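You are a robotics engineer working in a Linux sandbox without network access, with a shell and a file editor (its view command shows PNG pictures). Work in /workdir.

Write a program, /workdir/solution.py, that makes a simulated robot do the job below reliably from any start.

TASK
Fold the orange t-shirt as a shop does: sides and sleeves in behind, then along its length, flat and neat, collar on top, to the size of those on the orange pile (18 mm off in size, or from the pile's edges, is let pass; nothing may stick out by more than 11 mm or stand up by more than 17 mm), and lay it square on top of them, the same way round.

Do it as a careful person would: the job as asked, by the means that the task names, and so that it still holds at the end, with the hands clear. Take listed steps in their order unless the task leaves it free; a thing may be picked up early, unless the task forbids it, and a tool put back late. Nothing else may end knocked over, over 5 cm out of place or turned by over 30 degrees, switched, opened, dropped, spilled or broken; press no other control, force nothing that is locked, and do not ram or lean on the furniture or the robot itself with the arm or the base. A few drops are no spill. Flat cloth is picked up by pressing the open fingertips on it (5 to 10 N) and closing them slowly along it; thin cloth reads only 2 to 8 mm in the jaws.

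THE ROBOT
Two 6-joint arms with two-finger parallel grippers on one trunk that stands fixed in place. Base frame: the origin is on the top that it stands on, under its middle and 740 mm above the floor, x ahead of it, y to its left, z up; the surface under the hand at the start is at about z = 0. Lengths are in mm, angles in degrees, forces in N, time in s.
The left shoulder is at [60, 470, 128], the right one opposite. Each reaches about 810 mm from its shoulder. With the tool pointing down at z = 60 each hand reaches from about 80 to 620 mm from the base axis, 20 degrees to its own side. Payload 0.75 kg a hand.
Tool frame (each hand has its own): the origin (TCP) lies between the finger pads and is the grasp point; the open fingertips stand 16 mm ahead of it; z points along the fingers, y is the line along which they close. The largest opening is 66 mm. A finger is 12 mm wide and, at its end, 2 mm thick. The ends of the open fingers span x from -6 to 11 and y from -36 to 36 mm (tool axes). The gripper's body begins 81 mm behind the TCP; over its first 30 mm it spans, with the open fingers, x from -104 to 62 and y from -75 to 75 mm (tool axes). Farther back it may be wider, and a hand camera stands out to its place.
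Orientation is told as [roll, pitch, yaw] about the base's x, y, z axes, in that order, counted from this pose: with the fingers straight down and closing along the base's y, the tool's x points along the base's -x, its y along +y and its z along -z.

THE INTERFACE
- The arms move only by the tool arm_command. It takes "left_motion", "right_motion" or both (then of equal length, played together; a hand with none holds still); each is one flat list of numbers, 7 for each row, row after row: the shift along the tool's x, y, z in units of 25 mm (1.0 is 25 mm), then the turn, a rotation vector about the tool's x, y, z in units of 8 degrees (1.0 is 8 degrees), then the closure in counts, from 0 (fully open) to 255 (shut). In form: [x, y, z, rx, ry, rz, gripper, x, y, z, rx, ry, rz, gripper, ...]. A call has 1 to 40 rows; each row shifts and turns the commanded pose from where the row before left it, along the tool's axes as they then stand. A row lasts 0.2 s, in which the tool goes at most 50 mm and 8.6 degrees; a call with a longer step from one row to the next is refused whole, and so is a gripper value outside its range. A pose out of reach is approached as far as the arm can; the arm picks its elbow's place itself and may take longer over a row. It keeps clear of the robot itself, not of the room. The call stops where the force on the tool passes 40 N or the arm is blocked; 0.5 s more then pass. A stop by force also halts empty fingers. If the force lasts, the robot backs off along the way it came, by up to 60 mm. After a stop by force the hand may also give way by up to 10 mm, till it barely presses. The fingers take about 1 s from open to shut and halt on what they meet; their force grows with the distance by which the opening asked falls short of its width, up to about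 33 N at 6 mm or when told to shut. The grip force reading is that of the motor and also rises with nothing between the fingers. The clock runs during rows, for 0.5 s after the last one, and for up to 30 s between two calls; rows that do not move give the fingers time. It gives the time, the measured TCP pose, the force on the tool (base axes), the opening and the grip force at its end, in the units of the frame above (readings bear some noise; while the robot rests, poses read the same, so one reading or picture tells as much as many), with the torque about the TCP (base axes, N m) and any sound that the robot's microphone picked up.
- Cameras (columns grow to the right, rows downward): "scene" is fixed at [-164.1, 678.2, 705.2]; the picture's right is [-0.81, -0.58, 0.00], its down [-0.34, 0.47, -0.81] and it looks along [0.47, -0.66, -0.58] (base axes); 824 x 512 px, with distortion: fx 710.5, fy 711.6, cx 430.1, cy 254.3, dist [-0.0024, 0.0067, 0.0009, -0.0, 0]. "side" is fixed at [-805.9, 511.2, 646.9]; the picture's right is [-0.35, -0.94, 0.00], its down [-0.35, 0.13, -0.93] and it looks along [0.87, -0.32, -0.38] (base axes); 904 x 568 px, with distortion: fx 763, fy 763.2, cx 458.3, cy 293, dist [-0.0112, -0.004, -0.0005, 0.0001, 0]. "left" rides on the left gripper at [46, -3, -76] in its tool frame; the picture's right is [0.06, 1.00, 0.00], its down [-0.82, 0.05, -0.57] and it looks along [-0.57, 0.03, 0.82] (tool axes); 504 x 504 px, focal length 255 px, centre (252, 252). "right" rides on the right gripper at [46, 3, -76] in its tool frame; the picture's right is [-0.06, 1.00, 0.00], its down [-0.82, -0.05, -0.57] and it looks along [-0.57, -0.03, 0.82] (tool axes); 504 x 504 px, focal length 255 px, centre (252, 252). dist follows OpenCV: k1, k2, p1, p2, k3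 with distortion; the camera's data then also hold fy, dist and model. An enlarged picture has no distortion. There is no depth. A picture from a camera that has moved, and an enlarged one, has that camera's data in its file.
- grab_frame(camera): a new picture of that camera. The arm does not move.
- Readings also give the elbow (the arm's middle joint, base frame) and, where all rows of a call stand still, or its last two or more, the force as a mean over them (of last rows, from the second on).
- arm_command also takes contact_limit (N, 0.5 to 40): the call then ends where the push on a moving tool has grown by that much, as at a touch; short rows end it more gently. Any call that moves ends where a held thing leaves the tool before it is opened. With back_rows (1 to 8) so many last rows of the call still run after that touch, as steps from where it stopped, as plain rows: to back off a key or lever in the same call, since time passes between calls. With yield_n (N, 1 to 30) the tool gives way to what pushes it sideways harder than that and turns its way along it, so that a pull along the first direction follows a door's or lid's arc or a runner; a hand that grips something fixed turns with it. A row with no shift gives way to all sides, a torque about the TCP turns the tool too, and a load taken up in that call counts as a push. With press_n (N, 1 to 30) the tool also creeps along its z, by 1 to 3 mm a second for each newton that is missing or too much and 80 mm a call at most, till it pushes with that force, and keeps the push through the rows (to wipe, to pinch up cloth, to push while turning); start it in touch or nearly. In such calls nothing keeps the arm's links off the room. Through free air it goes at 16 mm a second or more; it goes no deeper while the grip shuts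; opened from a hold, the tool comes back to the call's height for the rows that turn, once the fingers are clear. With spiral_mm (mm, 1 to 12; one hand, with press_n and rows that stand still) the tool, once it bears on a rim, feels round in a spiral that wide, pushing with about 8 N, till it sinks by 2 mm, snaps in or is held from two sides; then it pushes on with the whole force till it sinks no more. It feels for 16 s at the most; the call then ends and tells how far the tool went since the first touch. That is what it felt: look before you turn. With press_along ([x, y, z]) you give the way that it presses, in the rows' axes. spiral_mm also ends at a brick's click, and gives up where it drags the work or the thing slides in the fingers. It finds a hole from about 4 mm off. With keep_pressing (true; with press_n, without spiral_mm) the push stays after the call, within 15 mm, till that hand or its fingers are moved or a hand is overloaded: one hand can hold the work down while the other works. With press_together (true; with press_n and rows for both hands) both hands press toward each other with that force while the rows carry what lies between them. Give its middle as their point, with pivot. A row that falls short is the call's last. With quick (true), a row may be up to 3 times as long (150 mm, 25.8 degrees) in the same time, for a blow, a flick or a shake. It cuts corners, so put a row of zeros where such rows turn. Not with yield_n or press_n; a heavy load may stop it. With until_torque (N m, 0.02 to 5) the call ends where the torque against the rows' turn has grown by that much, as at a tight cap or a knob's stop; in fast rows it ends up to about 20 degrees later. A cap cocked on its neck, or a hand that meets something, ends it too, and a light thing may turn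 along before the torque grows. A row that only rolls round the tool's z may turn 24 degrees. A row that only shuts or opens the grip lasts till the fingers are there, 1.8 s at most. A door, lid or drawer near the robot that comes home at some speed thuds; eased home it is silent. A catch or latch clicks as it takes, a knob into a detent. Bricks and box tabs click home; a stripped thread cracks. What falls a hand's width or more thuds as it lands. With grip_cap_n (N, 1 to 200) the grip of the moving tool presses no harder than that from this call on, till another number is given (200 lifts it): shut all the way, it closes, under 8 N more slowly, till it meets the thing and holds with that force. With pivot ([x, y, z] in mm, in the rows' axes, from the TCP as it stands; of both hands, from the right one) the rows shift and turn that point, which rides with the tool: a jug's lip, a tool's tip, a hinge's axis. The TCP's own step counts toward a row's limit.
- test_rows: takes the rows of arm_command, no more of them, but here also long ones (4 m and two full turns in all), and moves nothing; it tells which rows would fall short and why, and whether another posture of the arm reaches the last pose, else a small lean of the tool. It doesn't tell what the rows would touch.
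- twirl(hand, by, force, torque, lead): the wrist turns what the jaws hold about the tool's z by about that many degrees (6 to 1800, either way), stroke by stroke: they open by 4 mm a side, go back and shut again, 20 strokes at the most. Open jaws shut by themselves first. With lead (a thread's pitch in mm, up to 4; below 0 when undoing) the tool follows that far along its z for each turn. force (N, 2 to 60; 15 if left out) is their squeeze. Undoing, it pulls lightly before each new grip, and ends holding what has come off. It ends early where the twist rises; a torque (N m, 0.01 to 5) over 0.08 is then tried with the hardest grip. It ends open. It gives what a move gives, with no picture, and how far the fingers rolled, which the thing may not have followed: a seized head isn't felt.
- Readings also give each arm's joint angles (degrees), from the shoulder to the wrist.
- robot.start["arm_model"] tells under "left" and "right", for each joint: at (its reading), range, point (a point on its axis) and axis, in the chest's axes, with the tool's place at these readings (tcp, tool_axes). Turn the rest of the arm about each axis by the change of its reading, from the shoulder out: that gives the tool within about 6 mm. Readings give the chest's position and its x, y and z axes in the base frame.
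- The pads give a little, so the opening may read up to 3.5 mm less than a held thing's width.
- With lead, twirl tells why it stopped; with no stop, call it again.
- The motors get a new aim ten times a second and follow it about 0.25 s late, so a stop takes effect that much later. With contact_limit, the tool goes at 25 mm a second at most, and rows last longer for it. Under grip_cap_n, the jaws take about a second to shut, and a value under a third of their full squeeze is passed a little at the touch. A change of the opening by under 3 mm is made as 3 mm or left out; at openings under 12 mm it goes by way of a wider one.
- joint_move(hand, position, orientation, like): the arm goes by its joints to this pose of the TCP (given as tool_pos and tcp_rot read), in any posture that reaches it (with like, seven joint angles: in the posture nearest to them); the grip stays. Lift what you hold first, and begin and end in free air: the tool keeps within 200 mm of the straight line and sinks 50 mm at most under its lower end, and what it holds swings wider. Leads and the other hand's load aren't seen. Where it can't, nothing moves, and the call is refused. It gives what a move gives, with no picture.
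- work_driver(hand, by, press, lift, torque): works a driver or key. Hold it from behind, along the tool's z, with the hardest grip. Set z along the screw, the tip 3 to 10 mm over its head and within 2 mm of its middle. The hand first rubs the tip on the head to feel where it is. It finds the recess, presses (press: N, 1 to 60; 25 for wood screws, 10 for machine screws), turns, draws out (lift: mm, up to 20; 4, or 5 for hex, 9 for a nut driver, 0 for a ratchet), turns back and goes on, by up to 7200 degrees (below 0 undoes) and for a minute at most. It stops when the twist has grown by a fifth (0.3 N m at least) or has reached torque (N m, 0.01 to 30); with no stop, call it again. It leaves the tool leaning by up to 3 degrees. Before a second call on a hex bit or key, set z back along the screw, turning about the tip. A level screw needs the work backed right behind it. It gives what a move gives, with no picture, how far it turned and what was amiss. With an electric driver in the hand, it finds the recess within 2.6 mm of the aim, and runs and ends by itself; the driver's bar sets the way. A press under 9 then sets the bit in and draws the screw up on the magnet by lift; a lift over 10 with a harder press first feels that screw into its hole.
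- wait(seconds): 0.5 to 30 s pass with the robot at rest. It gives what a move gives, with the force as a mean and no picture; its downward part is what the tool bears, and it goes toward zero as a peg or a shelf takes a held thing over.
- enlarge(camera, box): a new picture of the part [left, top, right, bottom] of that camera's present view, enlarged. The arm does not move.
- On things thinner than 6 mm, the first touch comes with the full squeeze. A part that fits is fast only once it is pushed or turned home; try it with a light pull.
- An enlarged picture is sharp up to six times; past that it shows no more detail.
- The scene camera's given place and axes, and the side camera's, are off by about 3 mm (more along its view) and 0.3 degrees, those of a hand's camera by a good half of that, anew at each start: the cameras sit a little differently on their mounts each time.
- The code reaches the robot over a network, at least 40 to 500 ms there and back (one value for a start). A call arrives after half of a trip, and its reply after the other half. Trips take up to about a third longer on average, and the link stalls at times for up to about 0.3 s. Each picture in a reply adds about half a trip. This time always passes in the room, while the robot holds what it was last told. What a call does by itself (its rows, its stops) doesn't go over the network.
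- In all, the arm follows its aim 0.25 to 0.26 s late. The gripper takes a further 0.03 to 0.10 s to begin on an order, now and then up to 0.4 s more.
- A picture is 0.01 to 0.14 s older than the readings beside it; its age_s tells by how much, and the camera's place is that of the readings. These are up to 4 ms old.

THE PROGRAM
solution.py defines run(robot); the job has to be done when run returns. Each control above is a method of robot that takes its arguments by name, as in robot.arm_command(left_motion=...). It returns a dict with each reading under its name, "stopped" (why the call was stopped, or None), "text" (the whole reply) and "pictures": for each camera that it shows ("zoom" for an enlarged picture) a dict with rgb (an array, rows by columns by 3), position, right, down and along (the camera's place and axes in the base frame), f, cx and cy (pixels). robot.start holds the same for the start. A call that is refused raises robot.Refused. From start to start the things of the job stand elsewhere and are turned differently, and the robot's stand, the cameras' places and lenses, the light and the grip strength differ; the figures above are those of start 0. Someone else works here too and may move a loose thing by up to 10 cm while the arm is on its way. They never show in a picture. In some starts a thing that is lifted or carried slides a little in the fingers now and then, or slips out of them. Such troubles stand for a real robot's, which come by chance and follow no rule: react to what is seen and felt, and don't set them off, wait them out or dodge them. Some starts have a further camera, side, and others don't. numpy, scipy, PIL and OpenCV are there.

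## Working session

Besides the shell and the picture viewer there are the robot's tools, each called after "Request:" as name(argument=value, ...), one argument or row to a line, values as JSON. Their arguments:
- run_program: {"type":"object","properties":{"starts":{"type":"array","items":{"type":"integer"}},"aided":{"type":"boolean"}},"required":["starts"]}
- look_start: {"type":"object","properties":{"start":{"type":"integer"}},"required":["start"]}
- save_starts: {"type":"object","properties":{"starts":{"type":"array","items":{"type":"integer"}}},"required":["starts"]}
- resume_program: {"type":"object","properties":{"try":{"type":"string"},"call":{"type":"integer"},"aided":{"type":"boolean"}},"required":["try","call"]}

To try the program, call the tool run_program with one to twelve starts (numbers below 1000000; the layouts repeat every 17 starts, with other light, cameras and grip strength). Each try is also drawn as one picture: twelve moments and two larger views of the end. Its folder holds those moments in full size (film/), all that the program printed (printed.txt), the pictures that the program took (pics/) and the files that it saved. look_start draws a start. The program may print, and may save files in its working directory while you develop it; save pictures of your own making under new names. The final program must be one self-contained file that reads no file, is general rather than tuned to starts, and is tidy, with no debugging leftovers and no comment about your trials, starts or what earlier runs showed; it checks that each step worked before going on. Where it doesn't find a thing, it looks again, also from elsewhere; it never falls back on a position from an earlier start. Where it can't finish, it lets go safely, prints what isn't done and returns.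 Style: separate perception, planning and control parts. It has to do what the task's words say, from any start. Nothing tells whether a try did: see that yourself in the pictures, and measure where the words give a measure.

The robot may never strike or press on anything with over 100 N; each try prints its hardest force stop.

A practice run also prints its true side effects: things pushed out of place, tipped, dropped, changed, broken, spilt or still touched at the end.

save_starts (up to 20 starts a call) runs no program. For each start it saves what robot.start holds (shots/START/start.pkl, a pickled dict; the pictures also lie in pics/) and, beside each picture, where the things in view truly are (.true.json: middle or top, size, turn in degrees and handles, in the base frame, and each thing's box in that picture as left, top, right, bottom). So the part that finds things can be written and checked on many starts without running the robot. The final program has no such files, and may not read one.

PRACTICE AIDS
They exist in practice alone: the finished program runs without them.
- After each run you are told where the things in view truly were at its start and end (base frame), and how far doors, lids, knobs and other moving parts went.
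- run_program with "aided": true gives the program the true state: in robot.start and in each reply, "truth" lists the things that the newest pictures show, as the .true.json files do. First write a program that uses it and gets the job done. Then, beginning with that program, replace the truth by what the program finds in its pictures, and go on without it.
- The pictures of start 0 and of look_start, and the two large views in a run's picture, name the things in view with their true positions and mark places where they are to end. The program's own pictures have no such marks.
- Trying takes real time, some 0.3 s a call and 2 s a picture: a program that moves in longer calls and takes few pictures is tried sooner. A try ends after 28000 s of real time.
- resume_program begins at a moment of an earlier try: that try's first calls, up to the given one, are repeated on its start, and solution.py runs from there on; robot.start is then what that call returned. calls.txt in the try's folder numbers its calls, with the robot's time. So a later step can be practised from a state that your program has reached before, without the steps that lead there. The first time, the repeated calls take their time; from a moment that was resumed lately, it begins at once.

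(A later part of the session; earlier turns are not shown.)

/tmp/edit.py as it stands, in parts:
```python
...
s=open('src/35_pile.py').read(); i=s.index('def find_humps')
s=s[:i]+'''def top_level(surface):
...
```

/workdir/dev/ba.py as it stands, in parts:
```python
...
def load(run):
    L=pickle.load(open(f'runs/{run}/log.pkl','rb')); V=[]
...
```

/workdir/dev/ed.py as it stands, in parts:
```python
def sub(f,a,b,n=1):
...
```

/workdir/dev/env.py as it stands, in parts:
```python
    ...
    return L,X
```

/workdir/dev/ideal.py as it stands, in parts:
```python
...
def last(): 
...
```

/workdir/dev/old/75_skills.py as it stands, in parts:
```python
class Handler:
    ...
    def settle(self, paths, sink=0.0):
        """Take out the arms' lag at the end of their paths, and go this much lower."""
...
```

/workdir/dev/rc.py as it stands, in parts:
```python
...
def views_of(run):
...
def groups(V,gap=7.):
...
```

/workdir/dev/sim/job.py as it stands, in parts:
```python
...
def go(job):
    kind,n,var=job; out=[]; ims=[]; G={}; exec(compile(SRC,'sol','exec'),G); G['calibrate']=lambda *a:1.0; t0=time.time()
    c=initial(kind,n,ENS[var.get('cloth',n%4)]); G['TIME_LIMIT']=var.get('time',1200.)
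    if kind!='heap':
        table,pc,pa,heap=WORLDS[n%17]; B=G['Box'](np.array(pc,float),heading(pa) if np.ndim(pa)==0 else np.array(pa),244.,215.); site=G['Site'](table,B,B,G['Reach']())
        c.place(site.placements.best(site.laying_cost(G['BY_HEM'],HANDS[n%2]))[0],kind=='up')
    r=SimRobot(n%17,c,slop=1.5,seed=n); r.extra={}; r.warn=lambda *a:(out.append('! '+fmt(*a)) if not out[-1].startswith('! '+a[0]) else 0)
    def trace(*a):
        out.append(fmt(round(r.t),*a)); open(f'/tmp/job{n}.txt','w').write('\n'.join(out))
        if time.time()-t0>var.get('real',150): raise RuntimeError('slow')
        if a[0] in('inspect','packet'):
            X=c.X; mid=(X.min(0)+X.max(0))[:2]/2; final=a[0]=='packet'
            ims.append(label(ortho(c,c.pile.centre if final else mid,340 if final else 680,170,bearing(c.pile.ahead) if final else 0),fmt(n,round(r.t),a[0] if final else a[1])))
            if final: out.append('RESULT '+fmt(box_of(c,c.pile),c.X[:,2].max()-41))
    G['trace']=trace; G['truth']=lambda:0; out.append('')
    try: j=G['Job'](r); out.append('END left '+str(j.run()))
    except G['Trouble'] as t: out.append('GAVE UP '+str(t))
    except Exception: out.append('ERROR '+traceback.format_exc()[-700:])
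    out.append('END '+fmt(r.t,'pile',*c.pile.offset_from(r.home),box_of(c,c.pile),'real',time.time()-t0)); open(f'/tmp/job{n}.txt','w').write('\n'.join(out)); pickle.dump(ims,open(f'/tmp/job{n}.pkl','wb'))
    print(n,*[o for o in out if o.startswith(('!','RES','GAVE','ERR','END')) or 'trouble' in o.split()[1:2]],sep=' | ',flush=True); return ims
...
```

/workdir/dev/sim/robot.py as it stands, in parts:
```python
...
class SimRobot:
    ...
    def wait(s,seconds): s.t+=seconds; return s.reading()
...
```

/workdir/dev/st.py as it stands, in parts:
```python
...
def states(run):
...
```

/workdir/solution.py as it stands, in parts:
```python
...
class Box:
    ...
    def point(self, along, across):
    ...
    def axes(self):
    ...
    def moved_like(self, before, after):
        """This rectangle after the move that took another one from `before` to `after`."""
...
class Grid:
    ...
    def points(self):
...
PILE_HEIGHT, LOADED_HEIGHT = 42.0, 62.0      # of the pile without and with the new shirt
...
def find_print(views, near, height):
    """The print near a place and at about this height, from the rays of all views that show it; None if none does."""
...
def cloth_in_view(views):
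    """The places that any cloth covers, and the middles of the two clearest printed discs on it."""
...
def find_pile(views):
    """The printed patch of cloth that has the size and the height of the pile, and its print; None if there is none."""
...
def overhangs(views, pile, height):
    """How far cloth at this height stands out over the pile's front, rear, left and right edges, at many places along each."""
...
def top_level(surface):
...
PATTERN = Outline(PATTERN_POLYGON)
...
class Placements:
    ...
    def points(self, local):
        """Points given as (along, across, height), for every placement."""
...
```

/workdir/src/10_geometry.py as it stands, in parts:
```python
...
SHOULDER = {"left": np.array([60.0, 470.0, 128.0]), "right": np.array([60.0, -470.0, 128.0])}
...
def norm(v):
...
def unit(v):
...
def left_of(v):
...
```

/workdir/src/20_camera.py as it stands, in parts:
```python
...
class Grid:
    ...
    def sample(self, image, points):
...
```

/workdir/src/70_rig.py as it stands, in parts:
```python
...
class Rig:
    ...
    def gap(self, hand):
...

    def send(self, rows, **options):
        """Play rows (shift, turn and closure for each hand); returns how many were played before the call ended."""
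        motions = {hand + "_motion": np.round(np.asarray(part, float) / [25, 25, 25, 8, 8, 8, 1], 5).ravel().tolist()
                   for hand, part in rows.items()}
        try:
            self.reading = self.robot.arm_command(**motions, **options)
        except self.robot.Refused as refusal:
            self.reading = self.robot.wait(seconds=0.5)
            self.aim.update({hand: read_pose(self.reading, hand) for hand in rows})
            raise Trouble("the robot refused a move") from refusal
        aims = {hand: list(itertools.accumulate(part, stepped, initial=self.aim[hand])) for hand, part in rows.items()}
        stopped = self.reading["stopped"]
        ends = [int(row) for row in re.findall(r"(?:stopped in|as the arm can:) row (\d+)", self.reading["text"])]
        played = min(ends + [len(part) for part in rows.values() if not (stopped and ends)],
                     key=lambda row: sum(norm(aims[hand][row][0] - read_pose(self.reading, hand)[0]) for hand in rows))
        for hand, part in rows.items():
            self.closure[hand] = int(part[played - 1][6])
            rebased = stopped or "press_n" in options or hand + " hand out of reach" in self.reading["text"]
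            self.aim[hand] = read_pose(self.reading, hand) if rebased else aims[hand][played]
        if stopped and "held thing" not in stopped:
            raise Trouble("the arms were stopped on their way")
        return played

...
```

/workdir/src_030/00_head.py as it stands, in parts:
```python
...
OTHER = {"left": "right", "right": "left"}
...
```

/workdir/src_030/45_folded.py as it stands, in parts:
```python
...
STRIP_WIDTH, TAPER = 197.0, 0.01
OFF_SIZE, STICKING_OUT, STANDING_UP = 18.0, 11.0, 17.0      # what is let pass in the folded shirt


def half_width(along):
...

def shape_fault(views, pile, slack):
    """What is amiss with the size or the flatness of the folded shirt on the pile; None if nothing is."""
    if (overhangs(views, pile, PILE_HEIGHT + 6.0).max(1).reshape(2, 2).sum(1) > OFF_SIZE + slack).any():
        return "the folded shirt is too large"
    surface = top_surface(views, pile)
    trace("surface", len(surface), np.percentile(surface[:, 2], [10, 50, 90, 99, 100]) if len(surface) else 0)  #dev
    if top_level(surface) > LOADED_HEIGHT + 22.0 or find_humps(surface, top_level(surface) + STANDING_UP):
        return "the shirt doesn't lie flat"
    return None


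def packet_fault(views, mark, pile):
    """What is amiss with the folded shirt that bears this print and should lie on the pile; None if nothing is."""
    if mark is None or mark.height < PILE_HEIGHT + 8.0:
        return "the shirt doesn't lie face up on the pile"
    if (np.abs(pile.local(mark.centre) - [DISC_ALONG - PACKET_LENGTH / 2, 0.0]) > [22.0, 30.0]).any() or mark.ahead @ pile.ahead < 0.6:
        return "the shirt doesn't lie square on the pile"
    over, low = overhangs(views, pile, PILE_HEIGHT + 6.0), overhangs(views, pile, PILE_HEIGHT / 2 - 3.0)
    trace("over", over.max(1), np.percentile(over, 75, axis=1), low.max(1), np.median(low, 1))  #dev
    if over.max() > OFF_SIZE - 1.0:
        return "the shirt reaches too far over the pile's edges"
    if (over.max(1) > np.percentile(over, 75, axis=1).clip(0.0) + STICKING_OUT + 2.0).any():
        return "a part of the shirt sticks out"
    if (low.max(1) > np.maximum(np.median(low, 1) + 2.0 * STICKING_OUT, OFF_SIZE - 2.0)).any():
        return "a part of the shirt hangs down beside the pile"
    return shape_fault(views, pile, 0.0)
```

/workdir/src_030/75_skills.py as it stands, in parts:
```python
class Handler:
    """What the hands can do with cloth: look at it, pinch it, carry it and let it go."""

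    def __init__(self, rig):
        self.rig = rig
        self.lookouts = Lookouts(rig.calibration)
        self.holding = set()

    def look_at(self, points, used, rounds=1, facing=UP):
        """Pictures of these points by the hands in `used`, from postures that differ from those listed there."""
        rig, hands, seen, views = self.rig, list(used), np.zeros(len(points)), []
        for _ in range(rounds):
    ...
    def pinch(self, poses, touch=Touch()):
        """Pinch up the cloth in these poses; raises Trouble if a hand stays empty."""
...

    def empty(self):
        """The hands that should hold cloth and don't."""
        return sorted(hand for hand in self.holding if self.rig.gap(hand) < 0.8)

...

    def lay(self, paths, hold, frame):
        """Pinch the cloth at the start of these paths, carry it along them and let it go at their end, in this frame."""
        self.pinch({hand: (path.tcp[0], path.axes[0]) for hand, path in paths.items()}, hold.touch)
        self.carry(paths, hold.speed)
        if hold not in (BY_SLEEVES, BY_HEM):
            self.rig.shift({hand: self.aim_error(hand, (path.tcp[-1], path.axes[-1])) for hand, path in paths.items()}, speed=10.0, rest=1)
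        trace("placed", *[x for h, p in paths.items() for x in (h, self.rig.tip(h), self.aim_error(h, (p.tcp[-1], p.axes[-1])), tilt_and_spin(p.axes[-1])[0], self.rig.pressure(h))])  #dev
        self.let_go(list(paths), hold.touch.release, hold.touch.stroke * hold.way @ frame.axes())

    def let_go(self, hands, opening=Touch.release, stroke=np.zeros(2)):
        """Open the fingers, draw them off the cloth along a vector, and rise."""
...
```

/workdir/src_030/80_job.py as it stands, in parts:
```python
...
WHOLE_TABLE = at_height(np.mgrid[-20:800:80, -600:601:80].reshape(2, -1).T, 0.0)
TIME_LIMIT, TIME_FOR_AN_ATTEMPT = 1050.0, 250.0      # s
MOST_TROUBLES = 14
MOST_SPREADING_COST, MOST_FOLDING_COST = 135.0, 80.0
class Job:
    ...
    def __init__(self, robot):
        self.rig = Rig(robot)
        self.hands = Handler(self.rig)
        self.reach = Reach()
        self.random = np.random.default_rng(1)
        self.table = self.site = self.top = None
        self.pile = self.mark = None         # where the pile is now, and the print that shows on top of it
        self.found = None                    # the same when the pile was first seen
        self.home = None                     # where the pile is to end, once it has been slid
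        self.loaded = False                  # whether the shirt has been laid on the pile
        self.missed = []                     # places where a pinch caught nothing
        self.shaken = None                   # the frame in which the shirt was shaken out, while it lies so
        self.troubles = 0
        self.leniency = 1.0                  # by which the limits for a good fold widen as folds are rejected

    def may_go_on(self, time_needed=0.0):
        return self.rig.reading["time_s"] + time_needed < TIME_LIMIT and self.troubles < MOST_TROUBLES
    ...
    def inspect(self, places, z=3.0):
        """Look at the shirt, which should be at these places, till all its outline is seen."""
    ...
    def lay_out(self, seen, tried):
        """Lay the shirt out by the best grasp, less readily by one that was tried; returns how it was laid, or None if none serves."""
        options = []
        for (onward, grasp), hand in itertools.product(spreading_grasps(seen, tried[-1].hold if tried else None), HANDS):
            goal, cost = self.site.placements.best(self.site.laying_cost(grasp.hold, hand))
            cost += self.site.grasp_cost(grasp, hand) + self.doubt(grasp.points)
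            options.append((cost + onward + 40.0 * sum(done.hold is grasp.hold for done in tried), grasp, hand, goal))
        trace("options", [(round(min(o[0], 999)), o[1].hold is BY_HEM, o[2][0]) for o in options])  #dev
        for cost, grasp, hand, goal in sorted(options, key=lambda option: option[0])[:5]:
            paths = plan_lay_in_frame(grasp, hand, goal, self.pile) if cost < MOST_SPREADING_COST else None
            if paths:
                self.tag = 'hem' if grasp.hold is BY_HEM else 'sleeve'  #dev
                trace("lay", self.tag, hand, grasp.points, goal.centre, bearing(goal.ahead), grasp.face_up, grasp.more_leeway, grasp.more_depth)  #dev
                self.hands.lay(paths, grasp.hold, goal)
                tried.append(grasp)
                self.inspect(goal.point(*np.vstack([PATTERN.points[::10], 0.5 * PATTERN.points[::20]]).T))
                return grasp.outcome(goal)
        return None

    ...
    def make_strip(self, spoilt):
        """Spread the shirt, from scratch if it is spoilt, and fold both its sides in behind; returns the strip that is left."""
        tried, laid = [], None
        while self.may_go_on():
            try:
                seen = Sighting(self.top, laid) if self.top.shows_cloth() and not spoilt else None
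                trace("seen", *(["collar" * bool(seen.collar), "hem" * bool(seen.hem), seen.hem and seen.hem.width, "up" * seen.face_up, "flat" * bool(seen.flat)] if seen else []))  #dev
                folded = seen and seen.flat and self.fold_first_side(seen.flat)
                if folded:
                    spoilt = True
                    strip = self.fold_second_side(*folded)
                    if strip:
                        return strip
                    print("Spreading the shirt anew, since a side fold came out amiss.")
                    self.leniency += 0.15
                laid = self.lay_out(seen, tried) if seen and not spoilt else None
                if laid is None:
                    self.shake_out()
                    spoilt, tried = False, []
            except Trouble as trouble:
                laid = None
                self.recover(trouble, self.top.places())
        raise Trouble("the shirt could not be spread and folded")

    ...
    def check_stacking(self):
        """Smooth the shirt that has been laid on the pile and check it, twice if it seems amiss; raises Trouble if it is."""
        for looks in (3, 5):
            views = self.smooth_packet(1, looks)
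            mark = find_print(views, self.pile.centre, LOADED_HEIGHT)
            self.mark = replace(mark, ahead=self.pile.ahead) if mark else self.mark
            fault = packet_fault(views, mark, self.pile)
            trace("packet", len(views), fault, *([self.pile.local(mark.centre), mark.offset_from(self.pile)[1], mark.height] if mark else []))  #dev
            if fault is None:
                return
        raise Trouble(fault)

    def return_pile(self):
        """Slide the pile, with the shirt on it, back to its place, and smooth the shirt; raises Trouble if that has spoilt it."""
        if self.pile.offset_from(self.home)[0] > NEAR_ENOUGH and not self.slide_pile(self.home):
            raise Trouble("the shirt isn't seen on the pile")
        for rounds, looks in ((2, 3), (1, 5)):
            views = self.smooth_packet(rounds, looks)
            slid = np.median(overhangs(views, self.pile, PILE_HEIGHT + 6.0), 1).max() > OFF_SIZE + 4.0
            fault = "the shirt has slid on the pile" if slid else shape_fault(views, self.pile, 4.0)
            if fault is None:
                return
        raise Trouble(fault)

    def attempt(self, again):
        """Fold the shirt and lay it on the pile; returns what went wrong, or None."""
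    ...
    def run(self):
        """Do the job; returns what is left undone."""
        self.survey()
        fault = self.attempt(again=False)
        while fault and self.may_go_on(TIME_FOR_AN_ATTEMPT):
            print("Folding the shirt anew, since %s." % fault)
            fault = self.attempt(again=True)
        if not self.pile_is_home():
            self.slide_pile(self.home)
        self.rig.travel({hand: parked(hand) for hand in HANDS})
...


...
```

```bash
cd /workdir; export OMP_NUM_THREADS=1; cat > /tmp/sl2.py <<'E'
exec(open('/workdir/dev/st.py').read())
rows=[]
for d in sorted(glob.glob('/workdir/runs/02[69]_start*')):
    L,X=pickle.load(open(d+'/log.pkl','rb')); run=d.split('/')[-1]; St=[s for s in states(run) if s['kind']=='inspect']; n_=0
    for i,(n,k,o) in enumerate(L):
        n_+=n not in('note','start')
        if n=='note' and o.startswith('first False'):
            pts=np.array(eval(re.search(r'\[\[.*?\]\]',o).group(0))); H=OTHER[o.split()[2]]; j=next(j for j in range(i,len(L)) if L[j][0]=='note' and L[j][2].startswith('pinched'))
            e=next((m for m in range(j,len(L)) if L[m][0]=='note' and L[m][2].startswith(('placed','trouble'))))
            h=next((x[2] for x in L[e:] if x[0]=='note' and x[2].startswith('half')),None)
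            if h is None: continue
            m=re.search(H+r' (\[.*?\]) ([\d.]+) (\[.*?\]) ([-\d.]+)',L[j][2]); err=np.array(eval(m[1])); tilt=np.array(eval(m[3])); a=unit(pts[0]-pts[1])[:2]
            top=[s for s in St if s['call']<=n_][-1]['top']; out=np.arange(0,40.); inside=(top.grid.sample(top.mask,(pts[1]-err)[:2]-out[:,None]*a)>.5).sum()
            rows.append((float(h.split()[3]),d[-3:],H,'gap',m[2],[x[2][H+'_finger_gap'] for x in L[j:e] if x[0]=='arm_command'],'err',(err[:2]@np.array([a,left_of(a)]).T).round().tolist(),err[2].round(),'in',inside,'lean',round(tilt@a),'F',m[4],'r',round(norm((pts[1]-SHOULDER[H])[:2]))))
for r in sorted(rows): print(*r)
E
timeout 200 python3 /tmp/sl2.py
```

```text
-244.0 135 right gap 2.9 [2.6, 2.6] err [-2.0, 0.0] -7.0 in 15 lean -37 F 11.1 r 548
-241.0 113 right gap 6.5 [2.9, 2.9] err [0.0, 3.0] -3.0 in 11 lean 0 F 14.4 r 578
-241.0 121 right gap 3.1 [2.3, 2.3] err [-1.0, -1.0] -4.0 in 13 lean -30 F 8.9 r 421
-241.0 128 right gap 7.4 [2.7, 2.7] err [-0.0, 1.0] -3.0 in 14 lean -34 F 8.2 r 421
-241.0 131 right gap 7.4 [2.9, 2.9] err [-1.0, -0.0] -1.0 in 13 lean -37 F 7.6 r 545
-240.0 105 right gap 3.2 [2.9, 2.9] err [2.0, -2.0] -3.0 in 11 lean -44 F 9.7 r 627
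-240.0 120 right gap 8.6 [2.9, 2.9, 2.9] err [-2.0, -2.0] -4.0 in 15 lean -41 F 9.7 r 545
-240.0 125 right gap 2.9 [2.4, 2.4, 2.4] err [-1.0, -0.0] -5.0 in 15 lean -37 F 7.7 r 543
-239.0 103 right gap 3.2 [2.5, 2.5] err [-0.0, 0.0] -4.0 in 15 lean -40 F 8.9 r 502
-239.0 104 left gap 2.2 [1.9, 1.9] err [1.0, 1.0] -1.0 in 11 lean -4 F 11.0 r 578
-239.0 127 left gap 7.7 [2.7, 2.7] err [6.0, -4.0] -6.0 in 7 lean -25 F 9.4 r 647
-237.0 107 left gap 3.6 [3.2, 3.2] err [7.0, 2.0] -4.0 in 6 lean -15 F 11.4 r 606
-237.0 109 right gap 6.9 [2.9, 2.9] err [0.0, 2.0] -2.0 in 14 lean 4 F 12.6 r 459
-234.0 110 left gap 3.6 [3.1, 3.1] err [2.0, -1.0] -7.0 in 12 lean -29 F 10.9 r 652
-234.0 116 right gap 2.6 [2.3, 2.3] err [-0.0, -1.0] -10.0 in 15 lean -51 F 7.9 r 598
-232.0 123 right gap 3.6 [3.1, 3.1] err [2.0, 1.0] -3.0 in 10 lean 0 F 14.0 r 575
-230.0 134 right gap 3.1 [2.3, 2.3] err [-0.0, 1.0] -2.0 in 13 lean -34 F 8.6 r 416
-229.0 115 left gap 2.7 [2.4, 2.4] err [0.0, -1.0] -4.0 in 12 lean -26 F 7.9 r 358
-224.0 113 right gap 2.1 [2.1, 2.1] err [0.0, -2.0] -4.0 in 14 lean -37 F 8.5 r 551
-214.0 130 right gap 6.5 [2.0, 2.0] err [1.0, 3.0] -4.0 in 11 lean 0 F 14.4 r 574
-210.0 119 left gap 7.1 [2.0, 2.0] err [4.0, -1.0] -9.0 in 9 lean -30 F 10.8 r 641
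-205.0 127 right gap 2.4 [1.9, 1.9] err [3.0, 0.0] -1.0 in 10 lean -11 F 10.3 r 607
```

```bash
cd /workdir; export OMP_NUM_THREADS=1; cp solution.py dev/solution_030.py; cat > /tmp/edit3.py <<'E'
exec(open('dev/ed.py').read())
f='src/45_folded.py'
sub(f,'''def shape_fault(views, pile, slack):
    """What is amiss with the size or the flatness of the folded shirt on the pile; None if nothing is."""''','''def shape_fault(views, pile, oversize, rise):
    """Whether the folded shirt is larger than the pile or stands up by more than this, in words; None if it does neither."""''')
sub(f,'> OFF_SIZE + slack).any()','> oversize).any()')
sub(f,'top_level(surface) + STANDING_UP)','top_level(surface) + rise)')
sub(f,'''def packet_fault(views, mark, pile):
    """What is amiss with the folded shirt that bears this print and should lie on the pile; None if nothing is."""''','''def packet_fault(views, mark, pile, margin):
    """What is amiss, or within a margin of being so, with the folded shirt that bears this print and should lie on the pile."""''')
sub(f,'over.max() > OFF_SIZE - 1.0','over.max() > OFF_SIZE - margin')
sub(f,'np.maximum(np.median(low, 1) + 2.0 * STICKING_OUT, OFF_SIZE - 2.0)','np.maximum(np.median(low, 1) + 9.0, PILE_UNEVENNESS + STICKING_OUT - margin)')
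sub(f,'shape_fault(views, pile, 0.0)','shape_fault(views, pile, OFF_SIZE - margin, STANDING_UP)')
sub(f,'''# what is let pass in the folded shirt
''','''# what is let pass in the folded shirt
PILE_UNEVENNESS = np.array([7.0, 4.0, 3.0, 3.0])            # by which its own shirts stand out: front, rear, left and right
''')
f='src/70_rig.py'
sub(f,'''    def send(self''','''    def settle(self):
        """Let the arms and the fingers come to rest, and read them anew."""
        self.reading = self.robot.wait(seconds=0.5)

    def send(self''')
sub(f,'''            self.reading = self.robot.wait(seconds=0.5)
            self.aim''','''            self.settle()
            self.aim''')
f='src/75_skills.py'
sub(f,'''carry it and let it go."""
''','''carry it and let it go."""
    NO_CLOTH, THIN_PLEAT = 0.8, 2.35         # between the shut fingers
''')
sub(f,'self.rig.gap(hand) < 0.8','self.rig.gap(hand) < self.NO_CLOTH')
sub(f,'''    def empty(self):''','''    def mend_thin_pinches(self, poses, touch):
        """Pinch again, with a wider opening, where the fingers have caught only a thin pleat."""
        self.rig.settle()
        thin = {hand: pose for hand, pose in poses.items() if self.rig.gap(hand) < self.THIN_PLEAT}
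        trace("settled", *[x for h in poses for x in (h, self.rig.gap(h))])  #dev
        if thin:
            self.let_go(list(thin))
            self.pinch(thin, replace(touch, opening=touch.opening + 10.0, rows=touch.rows + 1))

    def empty(self):''')
sub(f,'def lay(self, paths, hold, frame):','def lay(self, paths, hold, frame, firmly=False):')
sub(f,'''        self.pinch({hand: (path.tcp[0], path.axes[0]) for hand, path in paths.items()}, hold.touch)
''','''        poses = {hand: (path.tcp[0], path.axes[0]) for hand, path in paths.items()}
        self.pinch(poses, hold.touch)
        if firmly:
            self.mend_thin_pinches(poses, hold.touch)
''')
f='src/80_job.py'
sub(f,'1050.0, 250.0','2200.0, 400.0')
sub(f,'MOST_TROUBLES = 14','MOST_TROUBLES = 20')
sub(f,'''                self.hands.lay(paths, grasp.hold, goal)
                self.inspect(goal.point(*PATTERN.points[::10].T), 6.0)''','''                self.hands.lay(paths, grasp.hold, goal, firmly=True)
                self.inspect(goal.point(*PATTERN.points[::10].T), 6.0)''')
sub(f,'self.leniency += 0.15','self.leniency += 0.1')
sub(f,'''widen as folds are rejected
''','''widen as folds are rejected
        self.margin = 3.0                    # by which the folded shirt is to keep within the task's limits
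''')
sub(f,'packet_fault(views, mark, self.pile)','packet_fault(views, mark, self.pile, self.margin)')
sub(f,'''            slid = np.median(overhangs(views, self.pile, PILE_HEIGHT + 6.0), 1).max() > OFF_SIZE + 4.0
            fault = "the shirt has slid on the pile" if slid else shape_fault(views, self.pile, 4.0)
''','''            fault = shape_fault(views, self.pile, OFF_SIZE + 5.0 - self.margin, STANDING_UP - self.margin)
            if np.median(overhangs(views, self.pile, PILE_HEIGHT + 6.0), 1).max() > OFF_SIZE + 4.0:
                fault = "the shirt has slid on the pile"
''')
sub(f,'''            fault = self.attempt(again=True)
''','''            self.margin = max(self.margin - 1.0, 1.0)
            fault = self.attempt(again=True)
''')
E
python3 /tmp/edit3.py && cat > /tmp/c30.py <<'E'
exec(open('/workdir/dev/rc.py').read())
def go(s):
    if s>1000:
        S=[x for x in states(f'029_start{s-1000}') if x['kind']=='looked' and x['tag']!='back'][-1]; m=find_print(S['views'],S['pile'].centre,62.)
        return f"{s-1000}: {packet_fault(S['views'],m,S['pile'],3.)}"
    V=views_of(f'030_start{s}'); pile,mark=find_pile(V[:12]); out=[]; last=None
    for g in groups(V,5.)[-9:]:
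        ms=[m for d in cloth_in_view(g)[1] for m in [find_print(g,d,50.)] if m and m.height>24]
        if not ms: continue
        best=max(ms,key=lambda m:m.height)
        if best.height<50: last=pile.moved_like(mark,best)
        elif last is not None and len(g)>=6 and norm(best.centre-last.centre)<30 and len(out)<2: out.append(packet_fault(g,best,last,3.))
    return f'{s}: {out}'
with mp.get_context('fork').Pool(2) as p: print('\n'.join(p.map(go,[133,126,124,132,136,144,148,1120,1121,1123,1125,1127,1128,1129,1130,1131,1134,1135],1)))
E
timeout 120 python3 /tmp/c30.py; sed -i "s/G\['trace'\]=trace;/G['Handler'].THIN_PLEAT=var.get('thin',2.35); G['trace']=trace;/" dev/sim/job.py; (VAR="dict(real=85,thin=99)" timeout 100 python3 dev/sim/job.py up 5 | cut -c1-600); pkill -f sim/job; grep -A3 settled /tmp/job5.txt | cut -c1-140
```

```text
133: ['a part of the shirt hangs down beside the pile', 'a part of the shirt hangs down beside the pile']
126: ["the shirt reaches too far over the pile's edges", "the shirt reaches too far over the pile's edges"]
124: [None, None]
132: [None, None]
136: [None, None]
144: ['the folded shirt is too large', 'the folded shirt is too large']
148: [None, None]
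120: None
121: None
123: None
125: None
127: None
128: None
129: None
130: the folded shirt is too large
131: None
134: None
135: None
56 settled right 3 left 3
69 pinched right [0,3,-2] 3 [-40,-11] 14 left [2,-2,-2] 3 [0,0] 2
74 placed right [62,-14,14] [0,0,0] [-45,15] -3 left [469,161,14] [0,0,0] [7,-7] -3
85 inspect first 4 [407,450] -168
```

```bash
cd /workdir; ls; ls src dev; cat dev/build.sh dev/final.sh; cat dev/e9.py; cat /tmp/v.py; pgrep -af job.py
```

```text
dev
pics
runs
shots
solution.py
src
src_021
src_029
src_030
start0
dev:
ba.py
base.py
build.sh
common.py
deep.py
dry5.py
dry6.py
e1.py
e2.py
e3.py
e4.py
e5.py
e6.py
e7.py
e8.py
e9.py
ed.py
env.py
fake.py
final.sh
fit1.py
hm.py
hmap.py
ideal.py
kin.py
lib0.py
meas.py
mk104.py
mock.py
old
ortho.py
ovh.py
packets.py
pinches.py
pk.py
pv.py
rc.py
rec.py
recog.py
rev.py
s48.py
s5.py
seq.py
sheet.py
sim
solution_030.py
st.py
state.py
state2.py
states.py
surv.py
t104.py
t_common.py
tails.py
tb.sh
tops.py
tr.py
tv.py
variants.py
worlds.pkl
zoom.py

src:
00_head.py
10_geometry.py
20_camera.py
30_map.py
35_pile.py
40_shirt.py
45_folded.py
50_armplan.py
52_routes.py
55_site.py
57_moves.py
70_rig.py
75_skills.py
80_job.py
#!/bin/bash
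cd /workdir; cat src/*.py "$@" > solution.py; python3 -c "
import ast;ast.parse(open('solution.py').read())"; date
#!/bin/bash
cd /workdir; cat src/*.py | grep -v '#dev$' > ${1:-solution.py}; python3 -c "
import ast;ast.parse(open('${1:-solution.py}').read())"; grep -n -E "trace|truth|DEV|V\[" ${1:-solution.py}; wc -l ${1:-solution.py}; date

# ---- development recorder ----
import pickle as _pickle, time as _time, traceback as _tb
class Recorder:
    def __init__(s,robot):
        s._r=robot; s.start=robot.start; s.Refused=robot.Refused; s.log=[('start',{},s._slim(robot.start))]; s.truth=robot.start.get('truth'); s.f=open('trace.txt','w'); s.t=0; s.t0=_time.time(); s.extra={}
    def _slim(s,o):
        o=dict(o); o['pictures']={c:{**p,'rgb':cv2.imencode('.png',p['rgb'])[1].tobytes()} for c,p in o.get('pictures',{}).items()}; return o
    def note(s,*a):
        t=' '.join(str(np.round(x,1).tolist()) if isinstance(x,(np.ndarray,float)) else str(x) for x in a); s.f.write(f'# {t}\n'); s.f.flush(); s.log.append(('note',{},t))
    def __getattr__(s,name):
        def call(**k):
            t=_time.time(); o=getattr(s._r,name)(**k); dt=_time.time()-t
            s.log.append((name,k,s._slim(o))); s.truth=o.get('truth') or s.truth
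            n=sum(1 for e in s.log if e[0] not in('note','start'))
            if 'left_tool_pos' in o:
                hs=[h for h in HANDS if h+'_motion' in k] or HANDS
                odd=[l for l in o['text'].split('\n') if not l.startswith(('time_s','left_','right_','chest','left joints','right joints'))]
                s.f.write(f"{n} {name} rows={len(k.get(hs[0]+'_motion',[]))//7} t={o['time_s']} real={dt:.0f} { {a:b for a,b in k.items() if 'motion' not in a} } "+' '.join(f"{h[0]}:{o[h+'_tool_pos']} F{o[h+'_wrist_force']} g{o[h+'_finger_gap']}" for h in hs)+(f" STOP {o['stopped']}" if o['stopped'] else '')+(' '+str(odd) if odd else '')+'\n')
            else: s.f.write(f"{n} {name} {k} real={dt:.0f}\n")
            s.f.flush(); return o
        return call
    def shirt(s):
        return [t for t in s.truth if t['name']=='orange t-shirt'][0]
    def close(s):
        _pickle.dump((s.log,s.extra),open('log.pkl','wb')); print('real',round(_time.time()-s.t0))
def DEV_zoom(job,tag,centre,half):
    rig=job.rig
    for name,pic in rig.robot.start['pictures'].items():
        if name in HANDS: continue
        v=View(name,pic,rig.calibration); px=v.project(np.vstack([at_height(centre+heading(np.arange(0,360,30.))*half,z) for z in(0.,70.)])); H,W=v.rgb.shape[:2]
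        lo,hi=np.maximum(px.min(0),0),np.minimum(px.max(0),[W,H])
        if (hi-lo>40).all():
            try: rig.zoom(name,[*lo,*hi])
            except Exception as e: trace('zoom refused',e)
def DEV_inspected(job,n,z):
    trace('inspect',getattr(job,'tag','trouble'),n,job.pile.centre,bearing(job.pile.ahead)); job.tag='trouble'; truth()
def DEV_packet(job,views,tag):
    trace('looked',tag,len(views or []),job.pile.centre,bearing(job.pile.ahead)); truth()
_run=run
def run(robot):
    global trace, truth
    rec=Recorder(robot); trace=rec.note
    def truth():
        for t in rec.truth or []:
            if t['name']=='orange t-shirt': rec.note('truth',np.array(t['own_corners']+[t['neck']]),100*t['lies_open'],t['top_z'])
            elif t['name'].startswith('folded'): rec.note('ptruth',np.array(t['centre']),t['yaw']+90)
    try: DEV_main(rec)
    except Exception: print(_tb.format_exc()[-900:])
    finally: rec.close()
def DEV_main(rec): _run(rec)
```

```bash
cd /workdir; diff -r src_030 src
```

```text
diff -r src_030/45_folded.py src/45_folded.py
10a11
> PILE_UNEVENNESS = np.array([7.0, 4.0, 3.0, 3.0])            # by which its own shirts stand out: front, rear, left and right
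83,85c84,86
< def shape_fault(views, pile, slack):
<     """What is amiss with the size or the flatness of the folded shirt on the pile; None if nothing is."""
<     if (overhangs(views, pile, PILE_HEIGHT + 6.0).max(1).reshape(2, 2).sum(1) > OFF_SIZE + slack).any():
---
> def shape_fault(views, pile, oversize, rise):
>     """Whether the folded shirt is larger than the pile or stands up by more than this, in words; None if it does neither."""
>     if (overhangs(views, pile, PILE_HEIGHT + 6.0).max(1).reshape(2, 2).sum(1) > oversize).any():
89c90
<     if top_level(surface) > LOADED_HEIGHT + 22.0 or find_humps(surface, top_level(surface) + STANDING_UP):
---
>     if top_level(surface) > LOADED_HEIGHT + 22.0 or find_humps(surface, top_level(surface) + rise):
94,95c95,96
< def packet_fault(views, mark, pile):
<     """What is amiss with the folded shirt that bears this print and should lie on the pile; None if nothing is."""
---
> def packet_fault(views, mark, pile, margin):
>     """What is amiss, or within a margin of being so, with the folded shirt that bears this print and should lie on the pile."""
102c103
<     if over.max() > OFF_SIZE - 1.0:
---
>     if over.max() > OFF_SIZE - margin:
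106c107
<     if (low.max(1) > np.maximum(np.median(low, 1) + 2.0 * STICKING_OUT, OFF_SIZE - 2.0)).any():
---
>     if (low.max(1) > np.maximum(np.median(low, 1) + 9.0, PILE_UNEVENNESS + STICKING_OUT - margin)).any():
108c109
<     return shape_fault(views, pile, 0.0)
---
>     return shape_fault(views, pile, OFF_SIZE - margin, STANDING_UP)
diff -r src_030/70_rig.py src/70_rig.py
52a53,56
>     def settle(self):
>         """Let the arms and the fingers come to rest, and read them anew."""
>         self.reading = self.robot.wait(seconds=0.5)
> 
60c64
<             self.reading = self.robot.wait(seconds=0.5)
---
>             self.settle()
diff -r src_030/75_skills.py src/75_skills.py
4a5
>     NO_CLOTH, THIN_PLEAT = 0.8, 2.35         # between the shut fingers
87a89,97
>     def mend_thin_pinches(self, poses, touch):
>         """Pinch again, with a wider opening, where the fingers have caught only a thin pleat."""
>         self.rig.settle()
>         thin = {hand: pose for hand, pose in poses.items() if self.rig.gap(hand) < self.THIN_PLEAT}
>         trace("settled", *[x for h in poses for x in (h, self.rig.gap(h))])  #dev
>         if thin:
>             self.let_go(list(thin))
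>             self.pinch(thin, replace(touch, opening=touch.opening + 10.0, rows=touch.rows + 1))
> 
90c100
<         return sorted(hand for hand in self.holding if self.rig.gap(hand) < 0.8)
---
>         return sorted(hand for hand in self.holding if self.rig.gap(hand) < self.NO_CLOTH)
100c110
<     def lay(self, paths, hold, frame):
---
>     def lay(self, paths, hold, frame, firmly=False):
102c112,115
<         self.pinch({hand: (path.tcp[0], path.axes[0]) for hand, path in paths.items()}, hold.touch)
---
>         poses = {hand: (path.tcp[0], path.axes[0]) for hand, path in paths.items()}
>         self.pinch(poses, hold.touch)
>         if firmly:
>             self.mend_thin_pinches(poses, hold.touch)
diff -r src_030/80_job.py src/80_job.py
8,9c8,9
< TIME_LIMIT, TIME_FOR_AN_ATTEMPT = 1050.0, 250.0      # s
< MOST_TROUBLES = 14
---
> TIME_LIMIT, TIME_FOR_AN_ATTEMPT = 2200.0, 400.0      # s
> MOST_TROUBLES = 20
29a30
>         self.margin = 3.0                    # by which the folded shirt is to keep within the task's limits
262c263
<                 self.hands.lay(paths, grasp.hold, goal)
---
>                 self.hands.lay(paths, grasp.hold, goal, firmly=True)
305c306
<                     self.leniency += 0.15
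---
>                     self.leniency += 0.1
366c367
<             fault = packet_fault(views, mark, self.pile)
---
>             fault = packet_fault(views, mark, self.pile, self.margin)
378,379c379,381
<             slid = np.median(overhangs(views, self.pile, PILE_HEIGHT + 6.0), 1).max() > OFF_SIZE + 4.0
<             fault = "the shirt has slid on the pile" if slid else shape_fault(views, self.pile, 4.0)
---
>             fault = shape_fault(views, self.pile, OFF_SIZE + 5.0 - self.margin, STANDING_UP - self.margin)
>             if np.median(overhangs(views, self.pile, PILE_HEIGHT + 6.0), 1).max() > OFF_SIZE + 4.0:
>                 fault = "the shirt has slid on the pile"
407a410
>             self.margin = max(self.margin - 1.0, 1.0)
```

```bash
cd /workdir; nproc; ls runs | tail -40 | tr '\n' ' '; echo; for d in $(ls -d runs/* | tail -60); do t=$(tail -1 $d/calls.txt 2>/dev/null | cut -c1-60); echo "$d | $t | $(grep -h '^real' $d/printed.txt 2>/dev/null) | $(stat -c %y $d | cut -c12-19)"; done
```

```text
2
024_start42 025_start42 026_start102 026_start103 026_start104 026_start105 026_start107 026_start109 026_start110 026_start111 026_start113 026_start115 026_start116 026_start118 027_start104 028_start104 029_start119 029_start120 029_start121 029_start123 029_start125 029_start127 029_start128 029_start129 029_start130 029_start131 029_start134 029_start135 030_start122 030_start124 030_start126 030_start132 030_start133 030_start136 030_start138 030_start140 030_start144 030_start147 030_start148 030_start152 
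runs/019_start3 | 194 430.7 s arm_command | real 3656 | 02:52:28
runs/019_start4 | 199 380.6 s arm_command | real 2706 | 02:36:31
runs/019_start6 | 150 353.9 s arm_command | real 3284 | 02:46:34
runs/019_start7 | 207 436.1 s arm_command | real 4086 | 02:59:45
runs/019_start9 | 200 396.9 s arm_command | real 3188 | 02:44:37
runs/020_start5 | 170 56.8 s test_rows | real 119 | 03:26:07
runs/021_start24 | 205 425.2 s arm_command | real 2962 | 04:53:32
runs/021_start27 | 230 495.0 s arm_command | real 3664 | 05:05:08
runs/021_start34 | 135 297.1 s arm_command | real 2389 | 04:43:33
runs/021_start35 | 215 511.8 s arm_command | real 5136 | 05:30:28
runs/021_start37 | 216 494.1 s arm_command | real 3886 | 05:09:20
runs/021_start39 | 204 518.9 s arm_command | real 3943 | 05:10:16
runs/021_start40 | 303 580.5 s arm_command | real 4065 | 05:12:15
runs/021_start42 | 380 473.9 s arm_command | real 681 | 04:14:51
runs/021_start46 | 274 634.2 s arm_command | real 4910 | 05:26:04
runs/021_start47 | 192 491.1 s arm_command | real 3905 | 05:09:14
runs/021_start48 | 234 505.3 s arm_command | real 3096 | 04:56:00
runs/021_start50 | 219 555.0 s arm_command | real 5505 | 05:36:04
runs/022_start48 | 189 434.4 s enlarge | real 349 | 06:36:13
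runs/023_start48 | 191 433.2 s enlarge | real 290 | 06:44:31
runs/024_start42 | 7 14.5 s wait | real 13 | 07:11:35
runs/025_start42 | 7 17.3 s arm_command | real 18 | 07:13:20
runs/026_start102 | 315 745.9 s arm_command | real 6059 | 08:57:57
runs/026_start103 | 231 419.9 s arm_command | real 3693 | 08:17:12
runs/026_start104 | 224 452.1 s arm_command | real 3791 | 08:18:48
runs/026_start105 | 390 759.9 s arm_command | real 6430 | 09:03:23
runs/026_start107 | 198 363.5 s arm_command | real 3255 | 08:10:33
runs/026_start109 | 238 527.8 s arm_command | real 4296 | 08:27:55
runs/026_start110 | 335 760.3 s arm_command | real 6222 | 09:00:41
runs/026_start111 | 322 753.9 s arm_command | real 6546 | 09:06:00
runs/026_start113 | 306 754.0 s arm_command | real 5882 | 08:54:12
runs/026_start115 | 193 459.0 s arm_command | real 3923 | 08:21:44
runs/026_start116 | 282 629.6 s arm_command | real 5457 | 08:46:57
runs/026_start118 | 274 755.9 s arm_command | real 6106 | 08:57:51
runs/027_start104 | 208 423.0 s grab_frame | real 494 | 09:56:46
runs/028_start104 | 183 398.7 s grab_frame | real 274 | 10:05:20
runs/029_start119 | 239 660.5 s arm_command | real 4773 | 11:38:23
runs/029_start120 | 200 393.4 s arm_command | real 3015 | 11:08:09
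runs/029_start121 | 199 355.1 s arm_command | real 2781 | 11:04:36
runs/029_start123 | 226 482.7 s arm_command | real 3601 | 11:18:07
runs/029_start125 | 249 571.6 s arm_command | real 4601 | 11:35:09
runs/029_start127 | 328 712.9 s arm_command | real 5540 | 11:50:36
runs/029_start128 | 166 311.9 s arm_command | real 2532 | 11:00:32
runs/029_start129 | 230 512.5 s arm_command | real 3873 | 11:23:09
runs/029_start130 | 193 425.9 s arm_command | real 3150 | 11:10:31
runs/029_start131 | 211 443.1 s arm_command | real 3825 | 11:21:51
runs/029_start134 | 217 386.9 s arm_command | real 3192 | 11:11:19
runs/029_start135 | 202 423.9 s arm_command | real 3141 | 11:10:56
runs/030_start122 | 245 491.1 s arm_command |  | 13:26:54
runs/030_start124 | 239 528.3 s arm_command |  | 13:23:17
runs/030_start126 | 210 406.2 s arm_command |  | 13:16:27
runs/030_start132 | 175 365.8 s arm_command |  | 13:07:21
runs/030_start133 | 227 499.0 s arm_command |  | 13:28:24
runs/030_start136 | 202 370.9 s arm_command |  | 13:06:17
runs/030_start138 | 517 1065.9 s arm_command |  | 14:15:35
runs/030_start140 | 478 966.2 s arm_command |  | 14:03:59
runs/030_start144 | 216 431.7 s arm_command |  | 13:16:38
runs/030_start147 | 509 1123.3 s arm_command |  | 14:17:26
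runs/030_start148 | 315 648.4 s arm_command |  | 13:44:47
runs/030_start152 | 482 1101.9 s arm_command |  | 14:30:16
```

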